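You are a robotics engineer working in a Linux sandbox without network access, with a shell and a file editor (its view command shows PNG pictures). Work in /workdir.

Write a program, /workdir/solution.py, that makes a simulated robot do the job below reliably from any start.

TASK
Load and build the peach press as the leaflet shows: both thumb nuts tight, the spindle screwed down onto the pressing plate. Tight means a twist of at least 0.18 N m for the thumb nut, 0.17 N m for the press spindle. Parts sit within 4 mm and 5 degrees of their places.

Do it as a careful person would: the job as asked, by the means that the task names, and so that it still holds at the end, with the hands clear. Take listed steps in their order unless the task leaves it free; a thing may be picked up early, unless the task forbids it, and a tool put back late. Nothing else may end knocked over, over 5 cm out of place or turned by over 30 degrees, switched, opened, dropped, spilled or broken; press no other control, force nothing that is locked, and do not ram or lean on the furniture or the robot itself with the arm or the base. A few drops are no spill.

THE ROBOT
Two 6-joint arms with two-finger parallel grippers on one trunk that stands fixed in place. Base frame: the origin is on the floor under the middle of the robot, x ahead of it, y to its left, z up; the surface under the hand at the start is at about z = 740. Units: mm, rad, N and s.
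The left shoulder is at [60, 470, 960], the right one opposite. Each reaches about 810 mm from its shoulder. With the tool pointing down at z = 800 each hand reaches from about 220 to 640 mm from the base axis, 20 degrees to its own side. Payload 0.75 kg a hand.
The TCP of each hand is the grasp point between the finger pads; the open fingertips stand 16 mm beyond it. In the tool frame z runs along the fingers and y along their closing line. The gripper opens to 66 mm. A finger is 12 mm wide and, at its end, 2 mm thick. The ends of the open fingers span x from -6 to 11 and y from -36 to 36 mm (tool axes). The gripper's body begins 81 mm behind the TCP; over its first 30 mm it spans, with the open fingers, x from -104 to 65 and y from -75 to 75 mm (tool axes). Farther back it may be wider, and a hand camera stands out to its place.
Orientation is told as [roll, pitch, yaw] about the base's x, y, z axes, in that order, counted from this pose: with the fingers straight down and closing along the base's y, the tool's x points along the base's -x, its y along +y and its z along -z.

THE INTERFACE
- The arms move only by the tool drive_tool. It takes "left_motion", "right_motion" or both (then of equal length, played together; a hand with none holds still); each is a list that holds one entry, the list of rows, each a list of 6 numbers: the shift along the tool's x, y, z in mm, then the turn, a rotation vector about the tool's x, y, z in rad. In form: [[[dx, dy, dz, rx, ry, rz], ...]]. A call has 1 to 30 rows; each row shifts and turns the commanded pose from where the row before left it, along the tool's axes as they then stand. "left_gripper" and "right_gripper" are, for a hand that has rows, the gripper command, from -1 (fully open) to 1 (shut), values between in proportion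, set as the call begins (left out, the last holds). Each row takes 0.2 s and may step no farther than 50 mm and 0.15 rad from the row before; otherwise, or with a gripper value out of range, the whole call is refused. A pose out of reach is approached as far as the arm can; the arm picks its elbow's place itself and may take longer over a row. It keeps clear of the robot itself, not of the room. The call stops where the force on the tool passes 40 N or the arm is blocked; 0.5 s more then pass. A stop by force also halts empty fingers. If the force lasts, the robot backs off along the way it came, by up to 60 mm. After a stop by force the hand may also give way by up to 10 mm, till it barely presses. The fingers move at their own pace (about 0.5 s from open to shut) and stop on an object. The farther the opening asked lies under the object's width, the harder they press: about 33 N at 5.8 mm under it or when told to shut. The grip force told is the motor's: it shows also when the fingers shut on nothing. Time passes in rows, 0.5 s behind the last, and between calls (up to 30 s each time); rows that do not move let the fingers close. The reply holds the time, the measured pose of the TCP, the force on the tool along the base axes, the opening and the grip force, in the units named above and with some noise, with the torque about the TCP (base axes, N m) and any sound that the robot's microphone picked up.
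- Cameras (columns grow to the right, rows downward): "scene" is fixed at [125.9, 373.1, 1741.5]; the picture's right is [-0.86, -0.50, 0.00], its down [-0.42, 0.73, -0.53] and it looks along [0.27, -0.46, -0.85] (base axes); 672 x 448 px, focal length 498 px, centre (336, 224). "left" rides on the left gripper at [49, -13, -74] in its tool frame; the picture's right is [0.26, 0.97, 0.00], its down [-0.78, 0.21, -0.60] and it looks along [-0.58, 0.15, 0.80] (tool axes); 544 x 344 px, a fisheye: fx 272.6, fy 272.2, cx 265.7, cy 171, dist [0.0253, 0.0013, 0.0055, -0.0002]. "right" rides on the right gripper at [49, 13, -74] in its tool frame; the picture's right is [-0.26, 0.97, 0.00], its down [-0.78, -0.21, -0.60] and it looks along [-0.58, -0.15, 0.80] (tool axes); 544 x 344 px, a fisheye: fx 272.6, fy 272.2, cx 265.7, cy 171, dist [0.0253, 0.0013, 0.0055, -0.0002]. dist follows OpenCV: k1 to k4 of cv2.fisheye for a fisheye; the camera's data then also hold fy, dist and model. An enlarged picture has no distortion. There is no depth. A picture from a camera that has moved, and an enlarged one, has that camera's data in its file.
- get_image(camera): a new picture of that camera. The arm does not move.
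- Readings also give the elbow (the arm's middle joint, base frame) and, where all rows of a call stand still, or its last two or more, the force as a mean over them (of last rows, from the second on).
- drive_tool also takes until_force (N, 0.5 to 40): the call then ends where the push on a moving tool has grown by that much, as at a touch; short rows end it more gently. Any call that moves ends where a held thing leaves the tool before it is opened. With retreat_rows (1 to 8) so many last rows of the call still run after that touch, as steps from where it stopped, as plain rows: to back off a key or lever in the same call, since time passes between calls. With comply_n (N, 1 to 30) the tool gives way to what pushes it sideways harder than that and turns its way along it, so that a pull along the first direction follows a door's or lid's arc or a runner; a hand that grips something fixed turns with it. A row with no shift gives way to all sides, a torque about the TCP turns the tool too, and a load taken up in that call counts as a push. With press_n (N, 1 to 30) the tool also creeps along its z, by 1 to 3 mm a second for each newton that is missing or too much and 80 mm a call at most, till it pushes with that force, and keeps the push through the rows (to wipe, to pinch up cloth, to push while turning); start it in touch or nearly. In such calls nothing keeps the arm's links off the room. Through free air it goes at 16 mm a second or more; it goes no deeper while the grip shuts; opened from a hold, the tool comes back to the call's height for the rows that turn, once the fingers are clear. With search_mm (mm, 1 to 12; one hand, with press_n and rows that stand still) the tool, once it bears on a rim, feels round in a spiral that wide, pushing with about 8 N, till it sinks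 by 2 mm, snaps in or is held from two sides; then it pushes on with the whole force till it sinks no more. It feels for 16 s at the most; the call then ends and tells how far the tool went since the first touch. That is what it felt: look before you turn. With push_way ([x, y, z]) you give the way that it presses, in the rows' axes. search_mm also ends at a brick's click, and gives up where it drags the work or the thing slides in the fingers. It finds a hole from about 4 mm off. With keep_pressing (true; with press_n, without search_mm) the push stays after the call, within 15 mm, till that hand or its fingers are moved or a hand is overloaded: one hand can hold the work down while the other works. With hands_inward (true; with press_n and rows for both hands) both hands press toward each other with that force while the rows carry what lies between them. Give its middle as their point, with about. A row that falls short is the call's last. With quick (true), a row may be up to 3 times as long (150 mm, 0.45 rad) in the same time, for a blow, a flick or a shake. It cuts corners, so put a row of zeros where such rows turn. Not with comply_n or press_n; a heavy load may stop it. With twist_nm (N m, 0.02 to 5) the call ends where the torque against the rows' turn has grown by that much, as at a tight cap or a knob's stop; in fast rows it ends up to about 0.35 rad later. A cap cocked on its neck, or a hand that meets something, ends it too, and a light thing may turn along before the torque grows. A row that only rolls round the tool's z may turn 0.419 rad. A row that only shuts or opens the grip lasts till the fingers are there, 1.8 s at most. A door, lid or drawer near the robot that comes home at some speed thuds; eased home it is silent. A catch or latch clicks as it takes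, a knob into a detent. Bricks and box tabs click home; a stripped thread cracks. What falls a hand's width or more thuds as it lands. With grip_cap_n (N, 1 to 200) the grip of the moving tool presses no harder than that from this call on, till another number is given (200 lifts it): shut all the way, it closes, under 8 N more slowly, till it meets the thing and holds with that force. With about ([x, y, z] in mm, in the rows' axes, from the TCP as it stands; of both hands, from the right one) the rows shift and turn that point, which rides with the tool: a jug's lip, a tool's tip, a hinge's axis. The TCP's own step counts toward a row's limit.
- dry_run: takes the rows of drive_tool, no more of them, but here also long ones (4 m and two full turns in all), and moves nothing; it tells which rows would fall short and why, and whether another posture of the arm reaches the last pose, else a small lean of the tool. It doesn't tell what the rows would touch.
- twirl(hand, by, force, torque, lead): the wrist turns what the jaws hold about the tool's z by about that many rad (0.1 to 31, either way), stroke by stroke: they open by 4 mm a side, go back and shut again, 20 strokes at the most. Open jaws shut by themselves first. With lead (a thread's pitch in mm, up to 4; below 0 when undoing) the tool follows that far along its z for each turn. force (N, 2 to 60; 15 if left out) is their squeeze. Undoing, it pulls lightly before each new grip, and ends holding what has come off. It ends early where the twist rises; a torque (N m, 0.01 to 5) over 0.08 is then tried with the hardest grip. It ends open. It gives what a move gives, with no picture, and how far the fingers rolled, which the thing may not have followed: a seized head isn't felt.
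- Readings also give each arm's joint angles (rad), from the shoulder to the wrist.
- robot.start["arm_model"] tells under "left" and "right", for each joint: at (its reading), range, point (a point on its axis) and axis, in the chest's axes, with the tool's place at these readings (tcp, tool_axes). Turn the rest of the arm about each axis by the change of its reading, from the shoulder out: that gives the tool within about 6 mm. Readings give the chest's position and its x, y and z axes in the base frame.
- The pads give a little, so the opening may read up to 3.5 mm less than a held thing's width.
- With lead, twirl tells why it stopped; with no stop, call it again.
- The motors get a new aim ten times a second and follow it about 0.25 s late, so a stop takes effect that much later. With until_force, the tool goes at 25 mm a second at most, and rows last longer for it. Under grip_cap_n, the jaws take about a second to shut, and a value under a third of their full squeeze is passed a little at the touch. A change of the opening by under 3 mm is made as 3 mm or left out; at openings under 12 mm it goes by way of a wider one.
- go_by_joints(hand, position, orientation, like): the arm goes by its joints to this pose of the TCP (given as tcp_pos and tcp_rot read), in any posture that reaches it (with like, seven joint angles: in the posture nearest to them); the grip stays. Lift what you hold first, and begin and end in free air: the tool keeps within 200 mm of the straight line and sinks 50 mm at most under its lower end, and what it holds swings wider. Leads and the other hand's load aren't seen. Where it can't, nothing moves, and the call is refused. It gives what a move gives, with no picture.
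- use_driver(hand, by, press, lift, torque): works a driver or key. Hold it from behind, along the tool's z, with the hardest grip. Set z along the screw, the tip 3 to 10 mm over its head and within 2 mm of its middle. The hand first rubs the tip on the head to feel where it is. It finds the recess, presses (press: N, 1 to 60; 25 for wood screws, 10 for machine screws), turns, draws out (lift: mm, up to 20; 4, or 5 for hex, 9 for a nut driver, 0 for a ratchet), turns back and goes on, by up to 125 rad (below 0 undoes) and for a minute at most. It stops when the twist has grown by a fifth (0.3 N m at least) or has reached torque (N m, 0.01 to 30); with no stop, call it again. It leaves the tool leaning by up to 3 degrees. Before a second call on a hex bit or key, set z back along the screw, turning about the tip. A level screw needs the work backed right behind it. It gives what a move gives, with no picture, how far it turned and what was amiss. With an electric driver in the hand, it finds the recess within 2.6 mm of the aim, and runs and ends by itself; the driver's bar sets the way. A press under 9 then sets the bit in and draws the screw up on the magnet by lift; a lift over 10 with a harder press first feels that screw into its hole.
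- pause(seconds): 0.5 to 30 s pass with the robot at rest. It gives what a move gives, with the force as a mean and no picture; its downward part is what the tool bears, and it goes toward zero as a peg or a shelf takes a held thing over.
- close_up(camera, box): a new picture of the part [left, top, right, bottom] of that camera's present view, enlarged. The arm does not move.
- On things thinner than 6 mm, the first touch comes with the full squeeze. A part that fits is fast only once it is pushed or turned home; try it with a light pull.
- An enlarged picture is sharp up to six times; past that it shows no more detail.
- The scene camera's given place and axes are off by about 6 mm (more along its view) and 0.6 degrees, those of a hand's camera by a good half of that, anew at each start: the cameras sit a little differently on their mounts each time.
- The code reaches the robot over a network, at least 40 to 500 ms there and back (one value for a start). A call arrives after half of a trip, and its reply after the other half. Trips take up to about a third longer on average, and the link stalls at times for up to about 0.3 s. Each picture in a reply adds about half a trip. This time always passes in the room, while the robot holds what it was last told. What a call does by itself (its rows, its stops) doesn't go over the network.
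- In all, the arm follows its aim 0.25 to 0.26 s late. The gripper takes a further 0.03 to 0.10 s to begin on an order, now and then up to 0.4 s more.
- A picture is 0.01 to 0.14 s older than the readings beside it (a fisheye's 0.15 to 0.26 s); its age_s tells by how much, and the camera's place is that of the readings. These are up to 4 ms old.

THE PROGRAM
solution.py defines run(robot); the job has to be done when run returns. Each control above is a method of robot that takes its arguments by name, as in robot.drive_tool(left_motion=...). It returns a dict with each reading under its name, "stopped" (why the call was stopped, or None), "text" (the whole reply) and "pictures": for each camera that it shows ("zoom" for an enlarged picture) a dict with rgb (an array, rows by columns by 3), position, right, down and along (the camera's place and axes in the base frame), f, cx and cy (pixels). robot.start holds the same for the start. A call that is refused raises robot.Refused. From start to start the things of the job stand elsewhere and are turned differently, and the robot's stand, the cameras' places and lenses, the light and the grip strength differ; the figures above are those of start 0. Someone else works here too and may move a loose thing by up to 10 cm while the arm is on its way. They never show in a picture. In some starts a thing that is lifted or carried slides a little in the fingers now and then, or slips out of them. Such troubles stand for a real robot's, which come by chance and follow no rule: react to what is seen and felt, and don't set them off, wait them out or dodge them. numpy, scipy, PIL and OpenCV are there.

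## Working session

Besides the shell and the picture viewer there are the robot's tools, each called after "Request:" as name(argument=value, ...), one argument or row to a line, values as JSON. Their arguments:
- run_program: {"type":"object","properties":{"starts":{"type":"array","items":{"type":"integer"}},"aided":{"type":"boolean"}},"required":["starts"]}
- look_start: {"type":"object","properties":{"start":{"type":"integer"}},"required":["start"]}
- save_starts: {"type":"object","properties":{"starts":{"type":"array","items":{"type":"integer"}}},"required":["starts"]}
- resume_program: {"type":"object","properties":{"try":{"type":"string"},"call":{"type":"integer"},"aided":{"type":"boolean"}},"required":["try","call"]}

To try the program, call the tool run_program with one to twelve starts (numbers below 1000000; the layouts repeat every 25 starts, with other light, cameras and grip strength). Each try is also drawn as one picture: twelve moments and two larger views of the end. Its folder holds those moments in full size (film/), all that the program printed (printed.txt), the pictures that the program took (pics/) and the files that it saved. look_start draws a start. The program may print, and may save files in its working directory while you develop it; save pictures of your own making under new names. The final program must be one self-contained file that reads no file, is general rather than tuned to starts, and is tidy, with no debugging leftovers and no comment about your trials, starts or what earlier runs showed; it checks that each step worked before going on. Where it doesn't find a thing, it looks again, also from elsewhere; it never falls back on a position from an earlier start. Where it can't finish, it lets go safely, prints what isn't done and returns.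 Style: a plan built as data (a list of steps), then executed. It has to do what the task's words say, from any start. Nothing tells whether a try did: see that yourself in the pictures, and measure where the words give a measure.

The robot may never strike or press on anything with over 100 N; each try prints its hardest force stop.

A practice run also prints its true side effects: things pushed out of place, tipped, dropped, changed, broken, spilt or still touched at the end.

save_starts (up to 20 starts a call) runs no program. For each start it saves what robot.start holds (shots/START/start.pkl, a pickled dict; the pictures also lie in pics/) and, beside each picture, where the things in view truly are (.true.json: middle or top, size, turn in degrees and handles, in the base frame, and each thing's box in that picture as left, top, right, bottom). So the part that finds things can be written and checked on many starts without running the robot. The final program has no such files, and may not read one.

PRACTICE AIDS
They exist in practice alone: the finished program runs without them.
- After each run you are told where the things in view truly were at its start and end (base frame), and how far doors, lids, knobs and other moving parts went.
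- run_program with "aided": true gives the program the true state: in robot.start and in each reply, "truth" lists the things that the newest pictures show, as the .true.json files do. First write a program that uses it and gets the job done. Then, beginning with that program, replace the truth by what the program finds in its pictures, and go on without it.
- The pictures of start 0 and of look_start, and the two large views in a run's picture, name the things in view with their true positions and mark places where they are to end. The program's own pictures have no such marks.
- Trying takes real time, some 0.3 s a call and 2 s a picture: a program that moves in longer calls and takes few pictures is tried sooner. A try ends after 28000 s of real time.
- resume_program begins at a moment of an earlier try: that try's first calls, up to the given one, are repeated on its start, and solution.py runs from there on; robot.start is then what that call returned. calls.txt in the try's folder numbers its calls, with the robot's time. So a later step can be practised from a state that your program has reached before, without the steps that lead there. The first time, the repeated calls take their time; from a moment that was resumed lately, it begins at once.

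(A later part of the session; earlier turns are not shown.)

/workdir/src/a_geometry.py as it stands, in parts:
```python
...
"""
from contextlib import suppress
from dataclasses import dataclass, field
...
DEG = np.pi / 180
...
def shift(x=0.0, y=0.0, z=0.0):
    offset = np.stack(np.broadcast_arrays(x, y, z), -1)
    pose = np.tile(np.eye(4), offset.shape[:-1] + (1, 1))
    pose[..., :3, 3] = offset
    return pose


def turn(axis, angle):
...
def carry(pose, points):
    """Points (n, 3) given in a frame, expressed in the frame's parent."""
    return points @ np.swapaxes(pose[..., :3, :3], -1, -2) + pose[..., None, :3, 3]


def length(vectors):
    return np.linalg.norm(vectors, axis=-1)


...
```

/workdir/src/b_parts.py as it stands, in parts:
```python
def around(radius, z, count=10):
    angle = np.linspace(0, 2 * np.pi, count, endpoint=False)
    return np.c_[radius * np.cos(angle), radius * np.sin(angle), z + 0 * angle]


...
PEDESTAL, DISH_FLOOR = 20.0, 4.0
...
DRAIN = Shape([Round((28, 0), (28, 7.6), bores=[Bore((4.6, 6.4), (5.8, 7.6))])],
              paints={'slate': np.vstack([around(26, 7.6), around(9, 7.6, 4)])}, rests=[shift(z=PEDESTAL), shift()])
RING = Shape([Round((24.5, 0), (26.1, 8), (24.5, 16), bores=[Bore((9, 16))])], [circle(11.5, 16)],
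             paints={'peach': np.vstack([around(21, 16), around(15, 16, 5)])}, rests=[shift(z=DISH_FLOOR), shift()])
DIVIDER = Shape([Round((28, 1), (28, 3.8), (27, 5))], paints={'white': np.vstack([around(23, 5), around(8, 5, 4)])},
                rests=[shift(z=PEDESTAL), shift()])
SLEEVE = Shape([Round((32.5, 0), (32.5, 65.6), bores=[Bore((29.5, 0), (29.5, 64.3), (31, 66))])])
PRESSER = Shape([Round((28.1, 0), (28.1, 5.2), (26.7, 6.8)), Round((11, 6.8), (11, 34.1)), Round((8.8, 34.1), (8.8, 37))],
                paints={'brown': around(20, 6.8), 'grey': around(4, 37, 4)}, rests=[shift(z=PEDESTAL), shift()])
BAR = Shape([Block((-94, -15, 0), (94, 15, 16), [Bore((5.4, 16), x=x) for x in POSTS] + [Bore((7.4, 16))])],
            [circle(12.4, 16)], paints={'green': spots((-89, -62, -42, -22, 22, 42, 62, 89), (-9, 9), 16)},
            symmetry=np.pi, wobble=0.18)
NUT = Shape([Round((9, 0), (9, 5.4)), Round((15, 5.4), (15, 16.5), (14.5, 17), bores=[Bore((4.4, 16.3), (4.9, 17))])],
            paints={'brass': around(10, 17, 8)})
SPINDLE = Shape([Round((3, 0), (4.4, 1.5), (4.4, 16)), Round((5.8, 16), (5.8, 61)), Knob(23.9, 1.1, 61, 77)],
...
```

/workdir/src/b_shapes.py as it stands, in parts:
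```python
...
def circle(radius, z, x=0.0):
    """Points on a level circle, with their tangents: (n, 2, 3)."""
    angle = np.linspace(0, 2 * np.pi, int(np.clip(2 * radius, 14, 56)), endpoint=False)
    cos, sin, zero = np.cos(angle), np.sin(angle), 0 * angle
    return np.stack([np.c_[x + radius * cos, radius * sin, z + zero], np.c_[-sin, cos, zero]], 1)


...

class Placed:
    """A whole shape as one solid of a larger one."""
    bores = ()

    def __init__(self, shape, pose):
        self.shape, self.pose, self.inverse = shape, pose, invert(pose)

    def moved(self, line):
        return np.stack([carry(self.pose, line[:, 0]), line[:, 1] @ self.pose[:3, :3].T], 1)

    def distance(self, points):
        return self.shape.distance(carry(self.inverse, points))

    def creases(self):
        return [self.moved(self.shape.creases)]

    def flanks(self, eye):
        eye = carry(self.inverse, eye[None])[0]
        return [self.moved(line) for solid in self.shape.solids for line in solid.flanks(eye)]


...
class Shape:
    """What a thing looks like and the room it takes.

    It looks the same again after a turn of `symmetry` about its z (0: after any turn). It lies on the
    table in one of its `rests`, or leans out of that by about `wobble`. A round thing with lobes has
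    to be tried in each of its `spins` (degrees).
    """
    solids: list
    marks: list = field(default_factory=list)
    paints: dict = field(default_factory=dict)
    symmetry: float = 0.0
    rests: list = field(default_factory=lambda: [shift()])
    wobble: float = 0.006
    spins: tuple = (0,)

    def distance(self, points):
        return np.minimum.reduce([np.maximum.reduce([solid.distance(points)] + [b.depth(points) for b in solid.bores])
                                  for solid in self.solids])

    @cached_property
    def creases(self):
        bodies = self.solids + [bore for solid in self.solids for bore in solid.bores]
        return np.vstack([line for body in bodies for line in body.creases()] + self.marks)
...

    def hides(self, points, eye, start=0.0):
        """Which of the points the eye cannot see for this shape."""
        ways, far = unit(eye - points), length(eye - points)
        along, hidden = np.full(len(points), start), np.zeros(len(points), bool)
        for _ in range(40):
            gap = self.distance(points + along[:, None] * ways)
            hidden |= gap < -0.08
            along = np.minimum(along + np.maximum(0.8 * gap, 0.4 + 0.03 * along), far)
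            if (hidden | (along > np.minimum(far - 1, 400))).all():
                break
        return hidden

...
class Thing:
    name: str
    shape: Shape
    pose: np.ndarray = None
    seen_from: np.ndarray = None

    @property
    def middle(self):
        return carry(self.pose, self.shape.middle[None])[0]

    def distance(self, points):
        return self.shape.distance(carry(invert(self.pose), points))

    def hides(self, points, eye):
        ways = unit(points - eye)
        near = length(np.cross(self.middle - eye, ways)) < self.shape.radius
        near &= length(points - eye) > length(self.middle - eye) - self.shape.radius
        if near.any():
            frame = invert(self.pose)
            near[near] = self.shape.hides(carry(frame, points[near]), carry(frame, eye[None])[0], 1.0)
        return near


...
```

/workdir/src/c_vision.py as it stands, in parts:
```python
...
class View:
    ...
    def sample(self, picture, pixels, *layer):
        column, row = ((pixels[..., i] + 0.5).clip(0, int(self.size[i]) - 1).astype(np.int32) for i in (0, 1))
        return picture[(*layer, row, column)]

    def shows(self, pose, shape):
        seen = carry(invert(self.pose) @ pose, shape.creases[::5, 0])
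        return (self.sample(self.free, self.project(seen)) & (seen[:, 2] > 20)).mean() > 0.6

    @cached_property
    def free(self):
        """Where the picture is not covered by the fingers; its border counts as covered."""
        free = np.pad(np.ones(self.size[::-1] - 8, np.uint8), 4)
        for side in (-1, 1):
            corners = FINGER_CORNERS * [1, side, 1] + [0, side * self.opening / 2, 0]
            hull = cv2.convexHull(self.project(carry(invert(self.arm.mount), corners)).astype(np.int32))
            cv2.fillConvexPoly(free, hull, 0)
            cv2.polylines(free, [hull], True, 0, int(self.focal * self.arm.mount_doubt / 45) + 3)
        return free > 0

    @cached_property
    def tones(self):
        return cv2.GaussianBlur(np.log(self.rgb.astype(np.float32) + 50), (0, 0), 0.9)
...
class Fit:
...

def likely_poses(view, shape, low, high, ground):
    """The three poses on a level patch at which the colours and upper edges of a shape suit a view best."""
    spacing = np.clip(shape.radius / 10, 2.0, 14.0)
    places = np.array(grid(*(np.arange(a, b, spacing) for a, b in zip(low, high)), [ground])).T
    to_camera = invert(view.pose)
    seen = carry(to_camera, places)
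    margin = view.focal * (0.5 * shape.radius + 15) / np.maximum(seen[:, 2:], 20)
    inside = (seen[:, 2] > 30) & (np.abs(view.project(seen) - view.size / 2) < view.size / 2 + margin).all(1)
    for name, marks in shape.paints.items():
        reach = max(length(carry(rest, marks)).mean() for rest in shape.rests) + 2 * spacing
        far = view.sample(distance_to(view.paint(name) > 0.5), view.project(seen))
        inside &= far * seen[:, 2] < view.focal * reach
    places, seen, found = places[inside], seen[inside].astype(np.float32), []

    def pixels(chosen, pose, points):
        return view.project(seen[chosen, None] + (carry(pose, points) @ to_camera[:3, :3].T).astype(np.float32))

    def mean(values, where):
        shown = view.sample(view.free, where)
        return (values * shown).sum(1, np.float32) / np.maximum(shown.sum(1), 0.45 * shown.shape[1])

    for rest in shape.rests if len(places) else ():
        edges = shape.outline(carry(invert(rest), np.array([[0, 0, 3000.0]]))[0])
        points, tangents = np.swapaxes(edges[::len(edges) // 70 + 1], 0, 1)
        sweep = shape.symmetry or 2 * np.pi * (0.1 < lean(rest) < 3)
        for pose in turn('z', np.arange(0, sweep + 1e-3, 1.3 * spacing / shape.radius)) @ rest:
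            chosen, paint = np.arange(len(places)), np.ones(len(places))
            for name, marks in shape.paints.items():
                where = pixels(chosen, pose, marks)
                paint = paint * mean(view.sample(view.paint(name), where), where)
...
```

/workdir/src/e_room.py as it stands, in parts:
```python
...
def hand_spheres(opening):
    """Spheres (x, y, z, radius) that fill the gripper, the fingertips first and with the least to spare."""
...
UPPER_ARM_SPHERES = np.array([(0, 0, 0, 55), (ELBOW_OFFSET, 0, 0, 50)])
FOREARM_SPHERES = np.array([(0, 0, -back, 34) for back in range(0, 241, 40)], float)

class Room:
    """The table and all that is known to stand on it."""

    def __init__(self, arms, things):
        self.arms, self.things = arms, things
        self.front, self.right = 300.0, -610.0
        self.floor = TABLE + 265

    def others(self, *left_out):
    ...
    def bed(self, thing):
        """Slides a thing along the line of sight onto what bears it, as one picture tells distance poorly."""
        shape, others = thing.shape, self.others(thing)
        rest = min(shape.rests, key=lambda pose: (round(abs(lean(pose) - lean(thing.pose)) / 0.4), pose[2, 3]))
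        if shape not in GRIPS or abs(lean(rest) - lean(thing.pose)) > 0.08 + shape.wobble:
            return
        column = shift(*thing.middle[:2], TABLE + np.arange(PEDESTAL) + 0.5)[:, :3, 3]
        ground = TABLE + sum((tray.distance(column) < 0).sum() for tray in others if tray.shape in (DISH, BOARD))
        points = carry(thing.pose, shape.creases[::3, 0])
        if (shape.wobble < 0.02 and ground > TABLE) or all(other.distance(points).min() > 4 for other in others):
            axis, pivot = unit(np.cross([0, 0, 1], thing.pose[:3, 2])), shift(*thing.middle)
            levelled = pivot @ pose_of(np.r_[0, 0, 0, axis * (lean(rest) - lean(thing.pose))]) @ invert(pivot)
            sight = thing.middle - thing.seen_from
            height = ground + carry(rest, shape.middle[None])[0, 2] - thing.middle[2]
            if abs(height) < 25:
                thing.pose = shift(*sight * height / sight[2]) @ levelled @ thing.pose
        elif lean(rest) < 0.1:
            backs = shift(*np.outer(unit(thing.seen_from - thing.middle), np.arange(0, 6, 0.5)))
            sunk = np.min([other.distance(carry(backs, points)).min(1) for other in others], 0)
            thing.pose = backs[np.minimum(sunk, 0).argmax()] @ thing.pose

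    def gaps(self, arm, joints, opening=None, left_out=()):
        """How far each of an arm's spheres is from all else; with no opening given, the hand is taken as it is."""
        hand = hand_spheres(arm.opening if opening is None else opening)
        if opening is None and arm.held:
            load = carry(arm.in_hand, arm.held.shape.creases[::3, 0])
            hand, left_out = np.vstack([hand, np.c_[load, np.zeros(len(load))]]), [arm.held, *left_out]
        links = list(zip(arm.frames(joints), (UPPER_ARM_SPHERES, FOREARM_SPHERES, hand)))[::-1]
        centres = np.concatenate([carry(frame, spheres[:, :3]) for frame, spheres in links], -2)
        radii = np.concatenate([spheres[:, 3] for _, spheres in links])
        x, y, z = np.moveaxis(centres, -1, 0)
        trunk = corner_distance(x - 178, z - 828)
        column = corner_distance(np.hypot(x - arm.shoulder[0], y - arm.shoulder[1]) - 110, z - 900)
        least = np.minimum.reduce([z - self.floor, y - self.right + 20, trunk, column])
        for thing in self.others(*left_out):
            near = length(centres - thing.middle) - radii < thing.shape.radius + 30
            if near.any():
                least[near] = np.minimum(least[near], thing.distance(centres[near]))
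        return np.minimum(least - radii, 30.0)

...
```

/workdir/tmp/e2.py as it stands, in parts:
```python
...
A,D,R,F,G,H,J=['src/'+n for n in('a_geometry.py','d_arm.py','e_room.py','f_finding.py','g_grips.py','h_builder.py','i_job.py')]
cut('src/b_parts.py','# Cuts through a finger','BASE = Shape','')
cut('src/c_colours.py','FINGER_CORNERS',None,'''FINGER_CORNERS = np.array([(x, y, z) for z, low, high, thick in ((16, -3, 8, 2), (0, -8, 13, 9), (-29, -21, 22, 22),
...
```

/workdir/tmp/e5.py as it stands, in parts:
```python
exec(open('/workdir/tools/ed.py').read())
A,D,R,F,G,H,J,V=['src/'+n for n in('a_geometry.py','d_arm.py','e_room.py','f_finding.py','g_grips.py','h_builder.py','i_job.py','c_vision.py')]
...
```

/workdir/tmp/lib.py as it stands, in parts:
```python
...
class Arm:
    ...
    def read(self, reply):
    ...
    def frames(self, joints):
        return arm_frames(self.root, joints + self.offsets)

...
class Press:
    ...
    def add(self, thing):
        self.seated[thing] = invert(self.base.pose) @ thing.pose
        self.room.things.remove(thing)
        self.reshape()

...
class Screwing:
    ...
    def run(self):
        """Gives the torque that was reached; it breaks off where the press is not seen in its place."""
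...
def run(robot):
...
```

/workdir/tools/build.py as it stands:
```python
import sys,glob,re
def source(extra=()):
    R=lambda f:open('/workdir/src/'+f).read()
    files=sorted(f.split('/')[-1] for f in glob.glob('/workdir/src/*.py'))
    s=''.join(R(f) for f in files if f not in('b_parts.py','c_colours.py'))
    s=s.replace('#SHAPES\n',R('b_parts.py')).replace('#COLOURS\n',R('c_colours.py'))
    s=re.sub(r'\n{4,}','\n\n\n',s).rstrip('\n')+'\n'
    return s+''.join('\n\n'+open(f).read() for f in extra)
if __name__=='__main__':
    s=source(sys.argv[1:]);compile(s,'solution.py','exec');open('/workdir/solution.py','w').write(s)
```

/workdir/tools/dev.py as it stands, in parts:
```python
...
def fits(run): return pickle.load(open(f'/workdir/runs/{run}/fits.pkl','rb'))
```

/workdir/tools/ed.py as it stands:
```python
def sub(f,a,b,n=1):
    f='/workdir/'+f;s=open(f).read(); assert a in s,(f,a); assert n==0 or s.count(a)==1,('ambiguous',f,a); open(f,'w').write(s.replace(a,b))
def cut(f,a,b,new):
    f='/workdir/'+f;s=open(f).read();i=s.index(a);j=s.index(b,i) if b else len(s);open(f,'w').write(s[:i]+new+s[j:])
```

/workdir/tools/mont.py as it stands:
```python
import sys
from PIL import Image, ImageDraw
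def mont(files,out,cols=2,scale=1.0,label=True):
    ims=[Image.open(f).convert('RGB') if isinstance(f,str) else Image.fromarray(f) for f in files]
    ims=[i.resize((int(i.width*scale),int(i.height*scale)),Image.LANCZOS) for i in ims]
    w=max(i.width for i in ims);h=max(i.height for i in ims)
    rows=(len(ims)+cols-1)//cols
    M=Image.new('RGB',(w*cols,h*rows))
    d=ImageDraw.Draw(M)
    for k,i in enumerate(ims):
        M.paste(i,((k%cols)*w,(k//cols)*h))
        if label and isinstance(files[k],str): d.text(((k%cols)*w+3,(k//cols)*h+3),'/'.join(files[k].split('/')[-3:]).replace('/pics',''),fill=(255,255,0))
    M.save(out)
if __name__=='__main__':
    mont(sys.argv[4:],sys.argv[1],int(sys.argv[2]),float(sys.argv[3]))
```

```bash
cd /workdir && for r in 043_start2 043_start4 045_start1 046_start4; do echo $r; grep -B3 -A3 "left the tool" runs/$r/log.txt | grep -v settle | cut -c1-170; done; grep -h -A1 "juice pan into" runs/046*/log.txt | grep -c recheck; for f in runs/04[56]*/log.txt; do grep -h "grip .* [0-4]\.[0-9] " $f | cut -c1-70 | sed "s|^|$f |"; done; ls pics | head -30
```

```text
043_start2
[91 205s 322]     pull True [315.8  33.  800.5] [316.3  34.6 802. ] F [-2.6  7.4  3.6] 43.9
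[95 210s 325]   grip left 15.5 20.9 tilt 52 q [-1.31, 0.81, 1.51, 1.02, 1.16, -2.2]
[96 213s 328] !! drive_tool ["left hand out of reach, approached as far as the arm can: row 8 (row 8: the arm would meet the robot's body; short by 3.0 mm and 0.0 rad)", 
[96 213s 328]     pull False [279.4  15.8 789. ] [241.9  -6.5 792.6] F [ 1.1  0.9 -0.1] 0.0
[97 214s 329] !! drive_tool ["left hand out of reach, approached as far as the arm can: row 2 (row 2: the arm would meet the robot's body; short by 4.0 mm and 0.0 rad)"]
[97 214s 329]     pull False [279.1  12.8 792.8] [238.9  -9.3 792.6] F [ 2.7 11.4 -0.1] 0.0
043_start4
[90 209s 317]     pull True [375.2 -95.5 795.4] [376.2 -93.6 799.7] F [-0.7  3.1  2.7] 43.9
[93 213s 320]   grip right 15.7 25.0 tilt 62 q [1.19, 0.91, 1.42, -1.1, 1.37, 2.35]
[94 216s 322] !! drive_tool ['the right wrist leant on something, up to 5 N', 'stopped in row 10 (right hand): the held thing left the tool; the commanded pose is now the
[94 216s 322]     pull False [313.6 -99.2 789.9] [240.8 -91.2 792.6] F [-0.4 -0.7  0.3] 0.0
[95 218s 323] !! drive_tool ["right hand out of reach, approached as far as the arm can: row 6 (row 6: the arm would meet the robot's body; short by 8.0 mm and 0.0 rad)",
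[95 218s 323]     pull False [291.5 -94.9 802.1] [236.9 -90.2 792.6] F [13.6  5.1 -6.3] 0.0
--
[113 252s 344]     pull True [352.4 -98.  801.2] [ 353.3 -102.6  802. ] F [ 1.9  6.4 -0.3] 43.9
[116 255s 346]   grip right 15.9 25.1 tilt 52 q [1.17, 0.89, 1.34, -0.82, 1.46, 2.35]
[117 259s 349] !! drive_tool ['stopped in row 13 (right hand): the held thing left the tool; the commanded pose is now the measured one']
[117 259s 349]     pull False [277.8 -97.5 796.1] [241.7 -89.7 794.5] F [-0.7 -3.   1.4] 0.0
[118 261s 350]     pull True [247.9 -86.6 799.7] [237.9 -88.2 794.5] F [ 4.7 -6.2  6. ] 0.0
[131 287s 365]   find_base BASE e0.69 p0.93 s0.78 moved [ 0.4 -0.3 -0.5] [-0.1 -0.   0. ] truth [0.6 4.1 0.6]
045_start1
[306 453s 1168]   grip left 2.3 33.2 tilt 20 q [-0.61, 0.62, 1.74, -0.47, 0.79, 0.23]
[307 455s 1170] !! drive_tool ['stopped in row 6 (left hand): the held thing left the tool; the commanded pose is now the measured one']
[307 455s 1170] >> juice pan: the juice pan slipped out of the fingers
[309 458s 1172] >> juice pan: looking for it again
[321 481s 1194]   recheck PAN e0.70 p1.00 s0.87 moved [0.2 1.2 1.3] [-0.1  0.1  0. ] truth [-1.7  0.4  1.8]
046_start4
[129 282s 369]   grip left 3.5 25.0 tilt 20 q [-0.45, 0.55, 1.9, -0.07, 1.01, 1.44]
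[130 285s 371] !! drive_tool ['stops so far: 1', 'stopped in row 6 (left hand): the held thing left the tool; the commanded pose is now the measured one']
[130 285s 371] >> juice pan: the juice pan slipped out of the fingers
[132 287s 372] >> juice pan: looking for it again
[142 306s 384]   recheck PAN e0.65 p1.00 s0.86 moved [0.8 0.1 1.7] [0.1 0.1 0. ] truth [-2.1  2.7  2.2]
8
runs/045_start1/log.txt [200 300s 1029]   grip left 3.4 32.3 tilt 20 q [-0.68, 0.59, 1.81, -0.
runs/045_start1/log.txt [236 351s 1074]   grip left 2.3 33.0 tilt 19 q [-0.62, 0.62, 1.74, -0.
runs/045_start1/log.txt [270 400s 1120]   grip left 3.4 32.7 tilt 20 q [-0.63, 0.61, 1.77, -0.
runs/045_start1/log.txt [306 453s 1168]   grip left 2.3 33.2 tilt 20 q [-0.61, 0.62, 1.74, -0.
runs/045_start1/log.txt [331 494s 1203]   grip left 2.3 32.6 tilt 20 q [-0.63, 0.63, 1.73, -0.
runs/045_start1/log.txt [370 547s 1252]   grip left 2.3 32.9 tilt 19 q [-0.68, 0.55, 1.89, -0.
runs/045_start1/log.txt [398 589s 1292]   grip left 2.3 33.4 tilt 20 q [-0.67, 0.56, 1.89, -0.
runs/045_start1/log.txt [435 640s 1340]   grip left 2.3 33.1 tilt 20 q [-0.66, 0.56, 1.88, -0.
runs/045_start1/log.txt [466 686s 1381]   grip left 2.3 32.8 tilt 20 q [-0.66, 0.56, 1.87, -0.
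runs/045_start1/log.txt [500 734s 1418]   grip right 2.3 33.7 tilt 21 q [1.06, 0.91, 1.16, 0.2
runs/045_start2/log.txt [186 352s 1026]   grip left 2.9 21.0 tilt 19 q [-0.03, 0.36, 2.3, -0.2
runs/045_start2/log.txt [284 521s 1169]   grip right 48.6 3.9 tilt 12 q [0.72, 0.4, 2.18, -0.0
runs/045_start2/log.txt [375 688s 1311]   grip right 48.6 3.0 tilt 0 q [0.79, 0.43, 2.09, 0.03
runs/045_start2/log.txt [415 758s 1373]   grip left 3.2 21.0 tilt 0 q [-0.37, 0.35, 2.02, -0.0
runs/045_start6/log.txt [159 268s 978]   grip left 2.9 33.1 tilt 20 q [-0.92, 0.58, 1.84, 0.53
runs/045_start6/log.txt [188 318s 1018]   grip left 2.2 33.3 tilt 20 q [-0.84, 0.66, 1.66, 0.2
runs/045_start6/log.txt [219 370s 1062]   grip left 2.2 33.1 tilt 19 q [-0.84, 0.65, 1.68, 0.2
runs/045_start6/log.txt [249 421s 1105]   grip left 3.5 32.6 tilt 20 q [-0.84, 0.66, 1.67, 0.2
runs/045_start6/log.txt [287 484s 1159]   grip left 3.2 33.0 tilt 20 q [-0.85, 0.65, 1.68, 0.2
runs/045_start6/log.txt [313 532s 1202]   grip left 2.6 32.8 tilt 20 q [-0.84, 0.67, 1.64, 0.2
runs/045_start6/log.txt [343 584s 1250]   grip left 2.2 33.2 tilt 19 q [-0.83, 0.66, 1.66, 0.2
runs/045_start6/log.txt [376 641s 1300]   grip left 3.5 33.4 tilt 20 q [-0.84, 0.67, 1.65, 0.2
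runs/045_start6/log.txt [408 695s 1348]   grip left 3.2 32.7 tilt 20 q [-0.85, 0.66, 1.67, 0.2
runs/045_start6/log.txt [440 749s 1393]   grip left 2.2 32.9 tilt 20 q [-0.84, 0.66, 1.66, 0.2
runs/045_start6/log.txt [473 799s 1430]   grip left 2.2 33.9 tilt 20 q [-0.85, 0.66, 1.66, 0.2
runs/045_start6/log.txt [563 959s 1559]   grip right 49.6 3.5 tilt 43 q [1.07, 0.75, 1.7, -0.5
runs/045_start6/log.txt [602 1031s 1617]   grip left 49.6 3.6 tilt 34 q [-0.93, 1.0, 1.0, 0.61
runs/045_start6/log.txt [692 1182s 1731]   grip right 50.2 2.5 tilt 34 q [0.72, 0.66, 1.81, -0
runs/045_start6/log.txt [741 1262s 1798]   grip left 3.5 33.1 tilt 31 q [0.01, 0.66, 1.56, -0.
runs/046_start1/log.txt [130 228s 349]   grip left 3.4 33.2 tilt 21 q [-0.67, 0.6, 1.8, -0.52,
runs/046_start1/log.txt [183 308s 413]   grip left 3.4 32.6 tilt 20 q [-0.55, 0.58, 1.83, -0.4
runs/046_start1/log.txt [279 450s 504]   grip left 2.3 33.2 tilt 20 q [-0.34, 0.7, 1.59, -0.28
runs/046_start1/log.txt [369 558s 581]   grip right 48.3 3.8 tilt 12 q [0.58, 0.36, 2.28, -0.1
runs/046_start1/log.txt [455 670s 658]   grip right 49.8 3.7 tilt 12 q [0.59, 0.45, 2.1, 0.18,
runs/046_start1/log.txt [497 717s 690]   grip left 3.0 32.9 tilt 15 q [0.01, 0.39, 1.98, 0.04,
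runs/046_start1/log.txt [711 976s 986]   grip right 28.1 4.7 tilt 1 q [1.02, 0.73, 1.0, -0.05,
runs/046_start1/log.txt [765 1081s 1244]   grip right 28.1 4.7 tilt 0 q [1.02, 0.74, 1.01, -0.
runs/046_start10/log.txt [107 230s 336]   grip right 2.4 32.7 tilt 19 q [1.06, 0.92, 1.12, 0.32
runs/046_start10/log.txt [196 375s 437]   grip right 49.8 3.9 tilt 12 q [0.1, 0.31, 2.39, -0.0,
runs/046_start10/log.txt [275 510s 523]   grip right 48.3 3.5 tilt 12 q [0.49, 0.34, 2.32, -0.1
runs/046_start10/log.txt [317 572s 567]   grip left 3.9 32.6 tilt 31 q [-0.93, 0.51, 1.86, -0.0
runs/046_start10/log.txt [417 722s 676]   grip left 0.0 25.8 tilt 41 q [-0.64, 0.94, 1.07, -0.7
runs/046_start3/log.txt [102 191s 293]   grip right 3.0 26.6 tilt 20 q [1.13, 0.94, 1.09, -0.0
runs/046_start3/log.txt [226 348s 418]   grip right 49.0 2.9 tilt 12 q [0.67, 0.36, 2.28, -0.0
runs/046_start3/log.txt [263 396s 457]   grip right 49.8 3.9 tilt 0 q [0.84, 0.68, 1.51, 0.04,
runs/046_start3/log.txt [373 534s 556]   grip right 49.0 2.6 tilt 11 q [0.28, 0.34, 2.31, 0.19
runs/046_start3/log.txt [407 579s 589]   grip left 3.4 27.3 tilt 32 q [-0.63, 0.51, 1.86, 0.39
runs/046_start4/log.txt [129 282s 369]   grip left 3.5 25.0 tilt 20 q [-0.45, 0.55, 1.9, -0.07
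runs/046_start4/log.txt [153 321s 391]   grip left 2.3 24.9 tilt 19 q [-0.53, 0.53, 1.93, 0.0,
runs/046_start4/log.txt [227 447s 474]   grip right 49.4 3.0 tilt 12 q [0.49, 0.32, 2.34, -0.0
runs/046_start4/log.txt [298 566s 555]   grip right 49.5 3.3 tilt 12 q [0.16, 0.27, 2.45, -0.0
runs/046_start4/log.txt [333 623s 593]   grip left 3.0 25.3 tilt 16 q [-1.02, 0.79, 1.21, 0.09
runs/046_start5/log.txt [122 232s 356]   grip left 2.1 33.2 tilt 20 q [-1.1, 0.71, 1.57, 0.23,
runs/046_start5/log.txt [226 371s 460]   grip right 49.8 3.4 tilt 12 q [0.37, 0.29, 2.41, -0.0
runs/046_start5/log.txt [308 484s 539]   grip right 50.4 2.5 tilt 12 q [0.5, 0.41, 2.16, 0.03,
runs/046_start5/log.txt [339 527s 571]   grip left 2.4 32.5 tilt 16 q [-0.33, 0.32, 2.11, -0.0
runs/046_start5/log.txt [575 865s 1000]   grip right 27.9 4.9 tilt 1 q [0.95, 0.64, 1.18, 0.04
runs/046_start5/log.txt [696 1038s 1287]   grip right 27.9 4.9 tilt 0 q [0.99, 0.14, 1.96, 0.0
runs/046_start6/log.txt [102 206s 334]   grip left 2.9 33.4 tilt 20 q [-0.92, 0.58, 1.82, 0.52
runs/046_start6/log.txt [200 382s 450]   grip left 2.9 33.1 tilt 19 q [-0.25, 0.77, 1.44, -0.2
runs/046_start6/log.txt [367 630s 613]   grip right 49.0 4.8 tilt 12 q [0.59, 0.45, 2.08, -0.0
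runs/046_start6/log.txt [405 682s 648]   grip left 3.2 33.0 tilt 16 q [-0.17, 0.48, 1.81, 0.01
runs/046_start7/log.txt [124 279s 367]   grip left 2.9 31.7 tilt 20 q [-0.54, 0.9, 1.17, -0.27
runs/046_start7/log.txt [166 346s 413]   grip left 2.2 31.8 tilt 20 q [-0.97, 0.87, 1.17, -0.2
runs/046_start7/log.txt [256 492s 507]   grip right 48.4 2.7 tilt 12 q [0.49, 0.77, 1.43, 0.03
runs/046_start7/log.txt [332 620s 593]   grip right 49.9 3.8 tilt 12 q [0.32, 0.69, 1.59, 0.06
runs/046_start7/log.txt [370 680s 633]   grip left 3.6 32.4 tilt 32 q [-0.52, 0.79, 1.31, -0.0
runs/046_start7/log.txt [757 1390s 1592]   grip right 28.1 4.9 tilt 0 q [0.74, 0.65, 1.14, 0.1
runs/046_start8/log.txt [244 414s 496]   grip left 3.5 32.8 tilt 26 q [-0.92, 0.75, 1.5, 0.29,
runs/046_start8/log.txt [371 580s 610]   grip right 49.0 2.5 tilt 12 q [0.56, 0.49, 2.01, 0.01
```

```bash
cd /workdir && R=runs/046_start3; grep -E "recheck (DRAIN|DIVIDER|SLEEVE|BAR|PRESSER|RING)" $R/log.txt | cut -c1-60; python - <<'E'
exec(open('/workdir/tools/dev.py').read())
F=fits('046_start3');seen=set();fs=[]
for f in F:
    if f['who']=='recheck' and f['name'] not in seen and f['name'] in('DRAIN','DIVIDER','SLEEVE','BAR','PRESSER','RING'):
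        seen.add(f['name']);cv2.imwrite(f"tmp/c_{f['name']}.png",cv2.imdecode(f['png'],1)[...,::-1]);fs.append(f"tmp/c_{f['name']}.png")
import subprocess;subprocess.run(['python','tools/mont.py','tmp/m.png','3','0.75']+fs)
E
ls tmp/*leaf* runs/00[1-5]*/pics 2>/dev/null | head -30
```

```text
[140 242s 342]   recheck DRAIN e0.94 p1.00 s1.00 moved [ 0.7
[167 272s 364]   recheck DRAIN e0.93 p0.82 s1.00 moved [-0.2
[175 287s 374]   recheck DRAIN e0.92 p0.85 s1.00 moved [-0.7
[216 336s 410]   recheck RING e0.92 p0.71 s1.00 moved [0.2 0
[255 384s 448]   recheck RING e0.90 p1.00 s1.00 moved [ 0.  
[288 430s 485]   recheck DIVIDER e0.82 p0.75 s1.00 moved [0.
[312 458s 505]   recheck DIVIDER e0.86 p0.65 s1.00 moved [ 0
[319 472s 514]   recheck DIVIDER e0.83 p0.68 s1.00 moved [-0
[359 518s 547]   recheck RING e0.93 p0.91 s1.00 moved [-0.2 
[395 567s 583]   recheck SLEEVE e0.89 p1.00 s0.97 moved [ 0.
[452 631s 640]   recheck PRESSER e0.90 p0.91 s1.00 moved [-0
[493 680s 679]   recheck BAR e0.88 p1.00 s0.86 moved [ 1.4 -
runs/002_start0/pics:
000_left.json
000_left.png
000_right.json
000_right.png
000_scene.json
000_scene.png
001_zoom.json
001_zoom.png
002_zoom.json
002_zoom.png
003_zoom.json
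003_zoom.png
004_zoom.json
004_zoom.png
005_zoom.json
005_zoom.png
006_zoom.json
006_zoom.png
007_zoom.json
007_zoom.png
008_zoom.json
008_zoom.png
009_zoom.json
009_zoom.png

runs/003_start0/pics:
000_left.json
000_left.png
000_right.json
```

View /workdir/tmp/m.png

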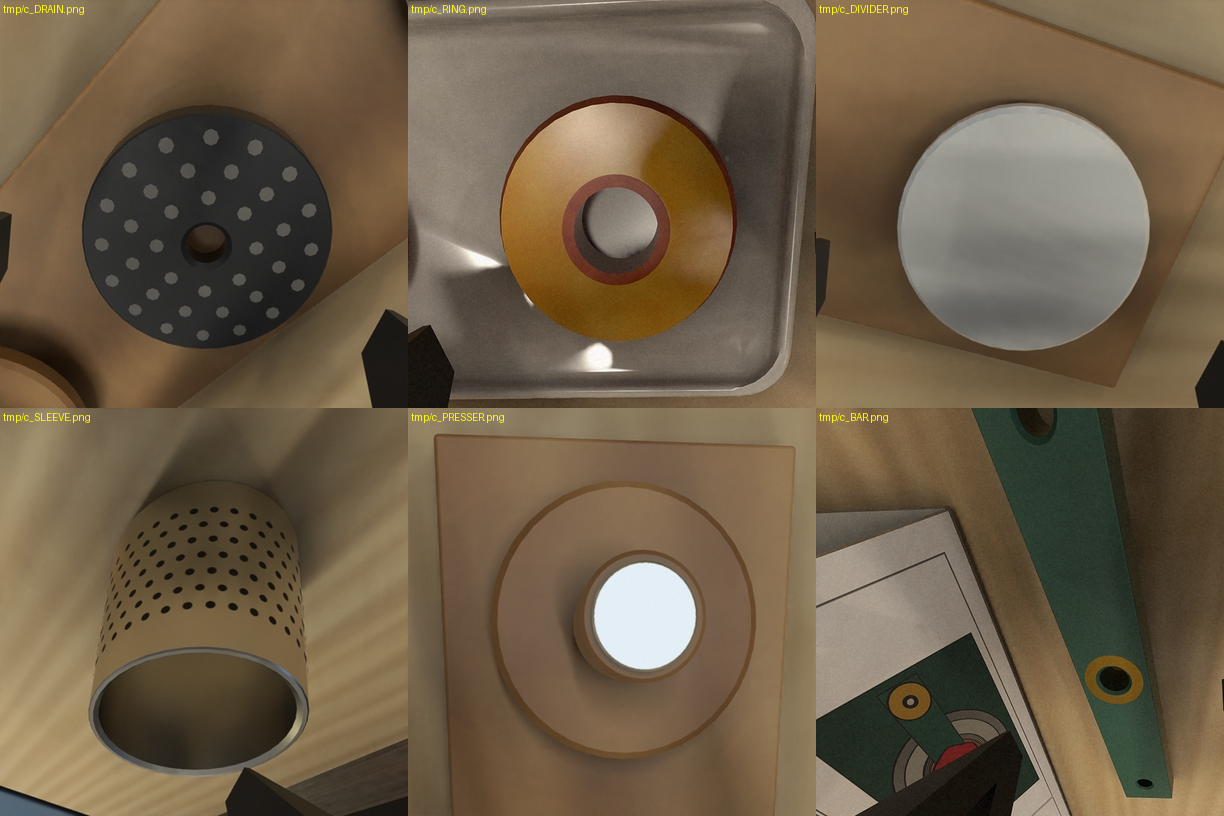

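```bash
cd /workdir && for s in 4 5 6 7 10; do grep -B3 -A0 "spindle: it does not sit" runs/046_start$s/log.txt | grep is_seated | cut -c1-150; grep is_seated.SPINDLE runs/046_start$s/log.txt | tail -1 | cut -c1-150; done; echo; awk -F'[][ ]' '$2>=520 && $2<=560' runs/046_start7/log.txt | cut -c1-150;echo;  awk -F'[][ ]' '$2>=720 && $2<=752' runs/046_start3/log.txt | cut -c1-150; echo; grep -B2 "ring: it does not sit" runs/046_start3/log.txt| cut -c1-150;  grep -B4 "pan: it does not sit" runs/046_start7/log.txt| cut -c1-150
```

```text
[814 1442s 1757]   is_seated SPINDLE e0.83 p1.00 s1.00 moved [ 1.  -1.3 -1.5] [ 0.  -0.4 60.4] truth [ 1.4  2.6 -2.1]
[862 1513s 1838]   is_seated SPINDLE e0.82 p0.98 s1.00 moved [-0.2 -0.5 -1.6] [ 0.1 -0.2 24.2] truth [ 1.   3.4 -2. ]
[903 1575s 1909]   is_seated SPINDLE e0.86 p1.00 s1.00 moved [-0.5 -0.1 -1.4] [ 0.2 -0.   0.8] truth [ 1.2  3.2 -2.3]
[818 1233s 1630]   is_seated SPINDLE e0.75 p0.64 s0.82 moved [-2.  -1.   1.1] [-0.1 -0.   6.2] truth [-3.4  3.1  0.3]
[862 1289s 1701]   is_seated SPINDLE e0.80 p0.72 s1.00 moved [ 0.8  0.3 -1.9] [-0.   0.   0.6] truth [-1.4  0.7 -2. ]
[869 1433s 1659]   is_seated SPINDLE e0.79 p0.74 s0.83 moved [ 3.1 -0.4 -0.4] [-0.6 -0.6 59.1] truth [-3.6  3.  -1.2]
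[905 1486s 1714]   is_seated SPINDLE e0.82 p0.89 s1.00 moved [-0.2  0.9 -1. ] [ 0.5  0.1 59.8] truth [-1.3  1.9 -1.8]
[952 1547s 1789]   is_seated SPINDLE e0.79 p0.85 s1.00 moved [ 0.7 -0.  -0.8] [-0.  -0.4 59.1] truth [-2.   1.  -1.9]
[1001 1611s 1861]   is_seated SPINDLE e0.86 p0.82 s1.00 moved [ 0.1 -1.  -1.3] [-0.6 -0.3  0.4] truth [-1.8  2.  -1.7]
[929 1709s 2163]   is_seated SPINDLE e0.85 p1.00 s0.95 moved [ 1.3 -2.2 -2.3] [ 0.6 -0.1 59.9] truth [-2.3 -5.2 -3.9]
[967 1771s 2235]   is_seated SPINDLE e0.52 p0.98 s1.00 moved [ 3.5 -0.6 -2.4] [ 2.7  2.  52.9] truth [-1.1 -2.8 -2.6]
[967 1771s 2236]   is_seated SPINDLE e0.87 p1.00 s0.94 moved [-1.4 -0.8 -2.5] [ 1.2  7.8 -6.5] truth [-1.  -4.4 -3.1]
[1008 1836s 2304]   is_seated SPINDLE e0.85 p0.83 s0.99 moved [-1.7  0.2 -2.7] [ 0.1 -0.3  0.7] truth [-1.6 -3.3 -2.4]
[846 1522s 1780]   is_seated SPINDLE e0.77 p0.86 s0.82 moved [-0.1 -2.1  1. ] [-0.7  0.5  1.5] truth [-11.2   6.8  -0.8]
[881 1579s 1840]   is_seated SPINDLE e0.86 p1.00 s1.00 moved [-0.7  0.7 -1.7] [0.6 0.2 1.1] truth [-9.   5.4 -2.4]

[521 934s 877]   measure_load NUT e0.68 p0.26 s0.63 moved [ 0.9 -0.6 -0.6] [ 0.3 -0.9  0. ] truth [-1.8 -3.5 -2.7]
[521 934s 877]   measure_load NUT e0.72 p0.26 s0.62 moved [-0.1 -1.9  2. ] [-3.1  0.9  0. ] truth [-2.9 -3.6 -0.1]
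[521 934s 878]   measure PRESS e0.77 p0.60 s0.38 moved [ 0.5 -0.9 -0.9] [-0.2  0.  -0.2] truth [-3.2 -3.7 -0.4]
[530 947s 888]     settle True 8 [-0.1 -0.5 -0.7] [-0.1 -0.3  2.7] F [ 1.3  0.8 -2.4]
[533 951s 891]     settle False 3 [-0.6  1.6  0.7] [1.1 0.4 1.9] F [ 2.4  7.1 -1.4]
[535 953s 897]     settle True 2 [ 0.2 -0.2  0.6] [0.7 0.3 2.9] F [ 3.6  6.7 -1.4]
[540 960s 903]   measure PRESS e0.74 p0.76 s0.71 moved [ 0.1  0.4 -1.3] [-0.1 -0.1  0. ] truth [-3.1 -4.  -0.8]
[540 960s 904]   is_seated NUT e0.74 p0.50 s1.00 moved [-0.4  0.4  0.9] [-0.2  0.  -0. ] truth [-2.8 -3.5 -0.3]
[544 969s 909]   measure PRESS e0.45 p0.75 s0.40 moved [-0.5  0.1 -0.3] [ 0.1 -0.4  0.2] truth [-2.2 -3.9  0.2]
[544 969s 911]   measure PRESS e0.45 p0.75 s0.40 moved [-0.5 -0.1  0. ] [-0.   0.2  0.4] truth [-3.  -3.8  0.5]
[544 969s 911] >> press base: the first thumb nut is not tight yet
[546 974s 913] >> press base: looking for it again
[552 990s 927]   is_on_thread NUT e0.64 p1.00 s1.00 moved [ 0.2 -0.9  3. ] [-0.2 -0.6 -0. ] truth [-3. -5.  3.]
[556 999s 933]   measure PRESS e0.44 p0.75 s0.39 moved [-0.4 -0.7  0. ] [-0.   0.1  0.3] truth [-2.8 -3.5  0.5]
[556 999s 935]   measure PRESS e0.44 p0.75 s0.39 moved [-0.5 -0.8 -0.1] [-0.1  0.2  0.4] truth [-2.7 -3.6  0.4]
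[556 999s 935] >> press base: the first thumb nut is not tight yet
[558 1005s 937] >> press base: looking for it again

[727 1000s 1175]     settle True 7 [ 0.2 -0.1 -0.1] [ 0.7 -0.5  1.1] F [ 3.2  5.3 -0.3]
[730 1003s 1183]     settle True 3 [ 0.  -0.3 -0.2] [ 0.3 -0.3  2. ] F [0.6 1.8 0.9]
[733 1007s 1195]     settle False 3 [-0.3 -0.   2.7] [ 0.5 -0.5  2. ] F [-4.  -5.1  0.4]
[736 1010s 1206]     settle False 3 [0.7 0.1 2.4] [ 0.5 -1.   3. ] F [-2.8 -0.3 12.8]
[736 1010s 1206] >> second thumb nut: it does not go down, trying again
[741 1014s 1214]   measure_load NUT e0.81 p1.00 s0.60 moved [-0.2 -0.1 -0. ] [-0.5  2.8 -0. ] truth [ 4.  -1.5 -0.6]
[741 1014s 1215]   measure PRESS e0.65 p0.64 s0.45 moved [-0.3 -0.1 -0.3] [-0.   0.1 -0.4] truth [ 4.5 -1.1  3.2]

[250 376s 442]   measure PRESS e0.63 p0.27 s0.50 moved [ 0.4 -0.1  0. ] [0.2 0.1 1.3] truth [ 3.8 -0.3  0.5]
[250 376s 443]   is_seated RING e0.94 p0.87 s1.00 moved [-2.1  0.6 -1.1] [-0.2  0.3  0. ] truth [ 3.  -1.1 -1.1]
[250 376s 443] >> first peach ring: it does not sit well, taking it up again
[138 304s 388]     settle True 1 [-0.5  0.2  1.9] [-0.7  0.1  1.1] F [ 2.7 -4.6 -1. ]
[141 307s 391]     settle False 3 [-0.2  0.9 -0.7] [-0.4 -0.1  3.2] F [ 3.1 -2.3  0. ]
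[146 316s 397]   measure BASE e0.53 p0.44 s0.13 moved [-3.2 -0.   0.4] [ 0.1 -0.1 -0.1] truth [-0.3 -4.8  0.9]
[146 316s 397]   is_seated PAN e0.72 p0.97 s0.81 moved [ 0.5  2.7 -1.3] [-0.4 -0.1  0. ] truth [-1.9 -4.6 -0.4]
[146 316s 397] >> juice pan: it does not sit well, taking it up again
```

```bash
cd /workdir && cat tools/ed.py && cp -r src tmp/src_046 && cat > tmp/e6.py <<'E'
exec(open('/workdir/tools/ed.py').read())
sub('src/a_geometry.py','from contextlib import suppress','from contextlib import contextmanager, suppress')
# ---- shapes
f='src/b_shapes.py'
sub(f,'''class Placed:''','''class Balls:
    """Spheres, given as (x, y, z, radius)."""
    bores = ()

    def __init__(self, spheres):
        self.spheres = spheres

    def distance(self, points):
        return (length(points[..., None, :] - self.spheres[:, :3]) - self.spheres[:, 3]).min(-1)

    def creases(self):
        return [circle(radius, z, x) + [[0, y, 0], [0, 0, 0]] for x, y, z, radius in self.spheres]


class Placed:''')
sub(f,'''    table in one of its `rests`, or leans out of that by about `wobble`. A round thing with lobes has
    to be tried in each of its `spins` (degrees).
''','''    table in one of its `rests`, or leans out of that by about `wobble`; after a fall it may also lie
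    rolled over by one of its `falls`. A round thing with lobes has to be tried in each of its `spins`.
    Falls and spins are in degrees.
''')
sub(f,'''    wobble: float = 0.006
''','''    wobble: float = 0.006
    falls: tuple = ()
''')
sub(f,'''    def hides(self, points, eye, start=0.0):''','''    @cached_property
    def all_rests(self):
        fallen = [turn('x', fall * DEG) @ shift(*-self.middle) for fall in self.falls]
        return self.rests + [shift(z=-carry(pose, self.creases[:, 0])[:, 2].min()) @ pose for pose in fallen]

    def hides(self, points, eye, start=0.0):''')
sub(f,'''    seen_from: np.ndarray = None

''','''    seen_from: np.ndarray = None
    fallen: bool = False

    @property
    def rests(self):
        return self.shape.all_rests if self.fallen else self.shape.rests

''')
f='src/b_parts.py'
sub(f,"around(9, 7.6, 4)])}, rests=[shift(z=PEDESTAL), shift()])","around(9, 7.6, 4)])},\n              rests=[shift(z=PEDESTAL), shift()], falls=(180,))")
sub(f,"around(15, 16, 5)])}, rests=[shift(z=DISH_FLOOR), shift()])","around(15, 16, 5)])},\n             rests=[shift(z=DISH_FLOOR), shift()], falls=(90,))")
sub(f,"(29.5, 64.3), (31, 66))])])","(29.5, 64.3), (31, 66))])], falls=(90,))")
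sub(f,"around(4, 37, 4)}, rests=[shift(z=PEDESTAL), shift()])","around(4, 37, 4)},\n                rests=[shift(z=PEDESTAL), shift()], falls=(120,))")
sub(f,"symmetry=np.pi, wobble=0.18)","symmetry=np.pi, wobble=0.18, falls=(90, -90, 180))")
sub(f,"paints={'brass': around(10, 17, 8)})","paints={'brass': around(10, 17, 8)}, falls=(42, 90, 180))")
# ---- vision
f='src/c_vision.py'
sub(f,'def likely_poses(view, shape, low, high, ground):','def likely_poses(view, shape, rests, low, high, ground):')
sub(f,'.mean() for rest in shape.rests)','.mean() for rest in rests)')
sub(f,'for rest in shape.rests if len(places) else ():','for rest in rests if len(places) else ():')
# ---- room
f='src/e_room.py'
sub(f,"rest = min(shape.rests, key=lambda pose: (round(","rest = min(thing.rests, key=lambda pose: (round(")
cut(f,'    def gaps(self, arm, joints','        x, y, z = np.moveaxis(centres','''    @contextmanager
    def minding(self, arm, joints):
        """Counts an arm that stands still in a posture among the things."""
        spheres = np.column_stack(arm_spheres(arm, joints, hand_spheres(arm.opening)))
        self.things.append(Thing('arm', Shape([Balls(spheres)]), shift()))
        try:
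            yield
        finally:
            self.things.pop()

    def gaps(self, arm, joints, opening=None, left_out=()):
        """How far each of an arm's spheres is from all else; with no opening given, the hand is taken as it is."""
        hand = hand_spheres(arm.opening if opening is None else opening)
        if opening is None and arm.held:
            load = carry(arm.in_hand, arm.held.shape.creases[::3, 0])
            hand, left_out = np.vstack([hand, np.c_[load, np.zeros(len(load))]]), [arm.held, *left_out]
        centres, radii = arm_spheres(arm, joints, hand)
''')
sub(f,'''class Room:''','''def arm_spheres(arm, joints, hand):
    """The centres and the radii of the spheres of a hand and of its arm."""
    links = list(zip(arm.frames(joints), (UPPER_ARM_SPHERES, FOREARM_SPHERES, hand)))[::-1]
    return (np.concatenate([carry(frame, spheres[:, :3]) for frame, spheres in links], -2),
            np.concatenate([spheres[:, 3] for _, spheres in links]))


class Room:''')
E
python tmp/e6.py; sed -n '/def minding/,/def clearance/p' src/e_room.py
```

```text
def sub(f,a,b,n=1):
    f='/workdir/'+f;s=open(f).read(); assert a in s,(f,a); assert n==0 or s.count(a)==1,('ambiguous',f,a); open(f,'w').write(s.replace(a,b))
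def cut(f,a,b,new):
    f='/workdir/'+f;s=open(f).read();i=s.index(a);j=s.index(b,i) if b else len(s);open(f,'w').write(s[:i]+new+s[j:])
    def minding(self, arm, joints):
        """Counts an arm that stands still in a posture among the things."""
        spheres = np.column_stack(arm_spheres(arm, joints, hand_spheres(arm.opening)))
        self.things.append(Thing('arm', Shape([Balls(spheres)]), shift()))
        try:
            yield
        finally:
            self.things.pop()

    def gaps(self, arm, joints, opening=None, left_out=()):
        """How far each of an arm's spheres is from all else; with no opening given, the hand is taken as it is."""
        hand = hand_spheres(arm.opening if opening is None else opening)
        if opening is None and arm.held:
            load = carry(arm.in_hand, arm.held.shape.creases[::3, 0])
            hand, left_out = np.vstack([hand, np.c_[load, np.zeros(len(load))]]), [arm.held, *left_out]
        centres, radii = arm_spheres(arm, joints, hand)
        x, y, z = np.moveaxis(centres, -1, 0)
        trunk = corner_distance(x - 178, z - 828)
        column = corner_distance(np.hypot(x - arm.shoulder[0], y - arm.shoulder[1]) - 110, z - 900)
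        least = np.minimum.reduce([z - self.floor, y - self.right + 20, trunk, column])
        for thing in self.others(*left_out):
            near = length(centres - thing.middle) - radii < thing.shape.radius + 30
            if near.any():
                least[near] = np.minimum(least[near], thing.distance(centres[near]))
        return np.minimum(least - radii, 30.0)

    def clearance(self, arm, joints, opening=None, left_out=()):
```

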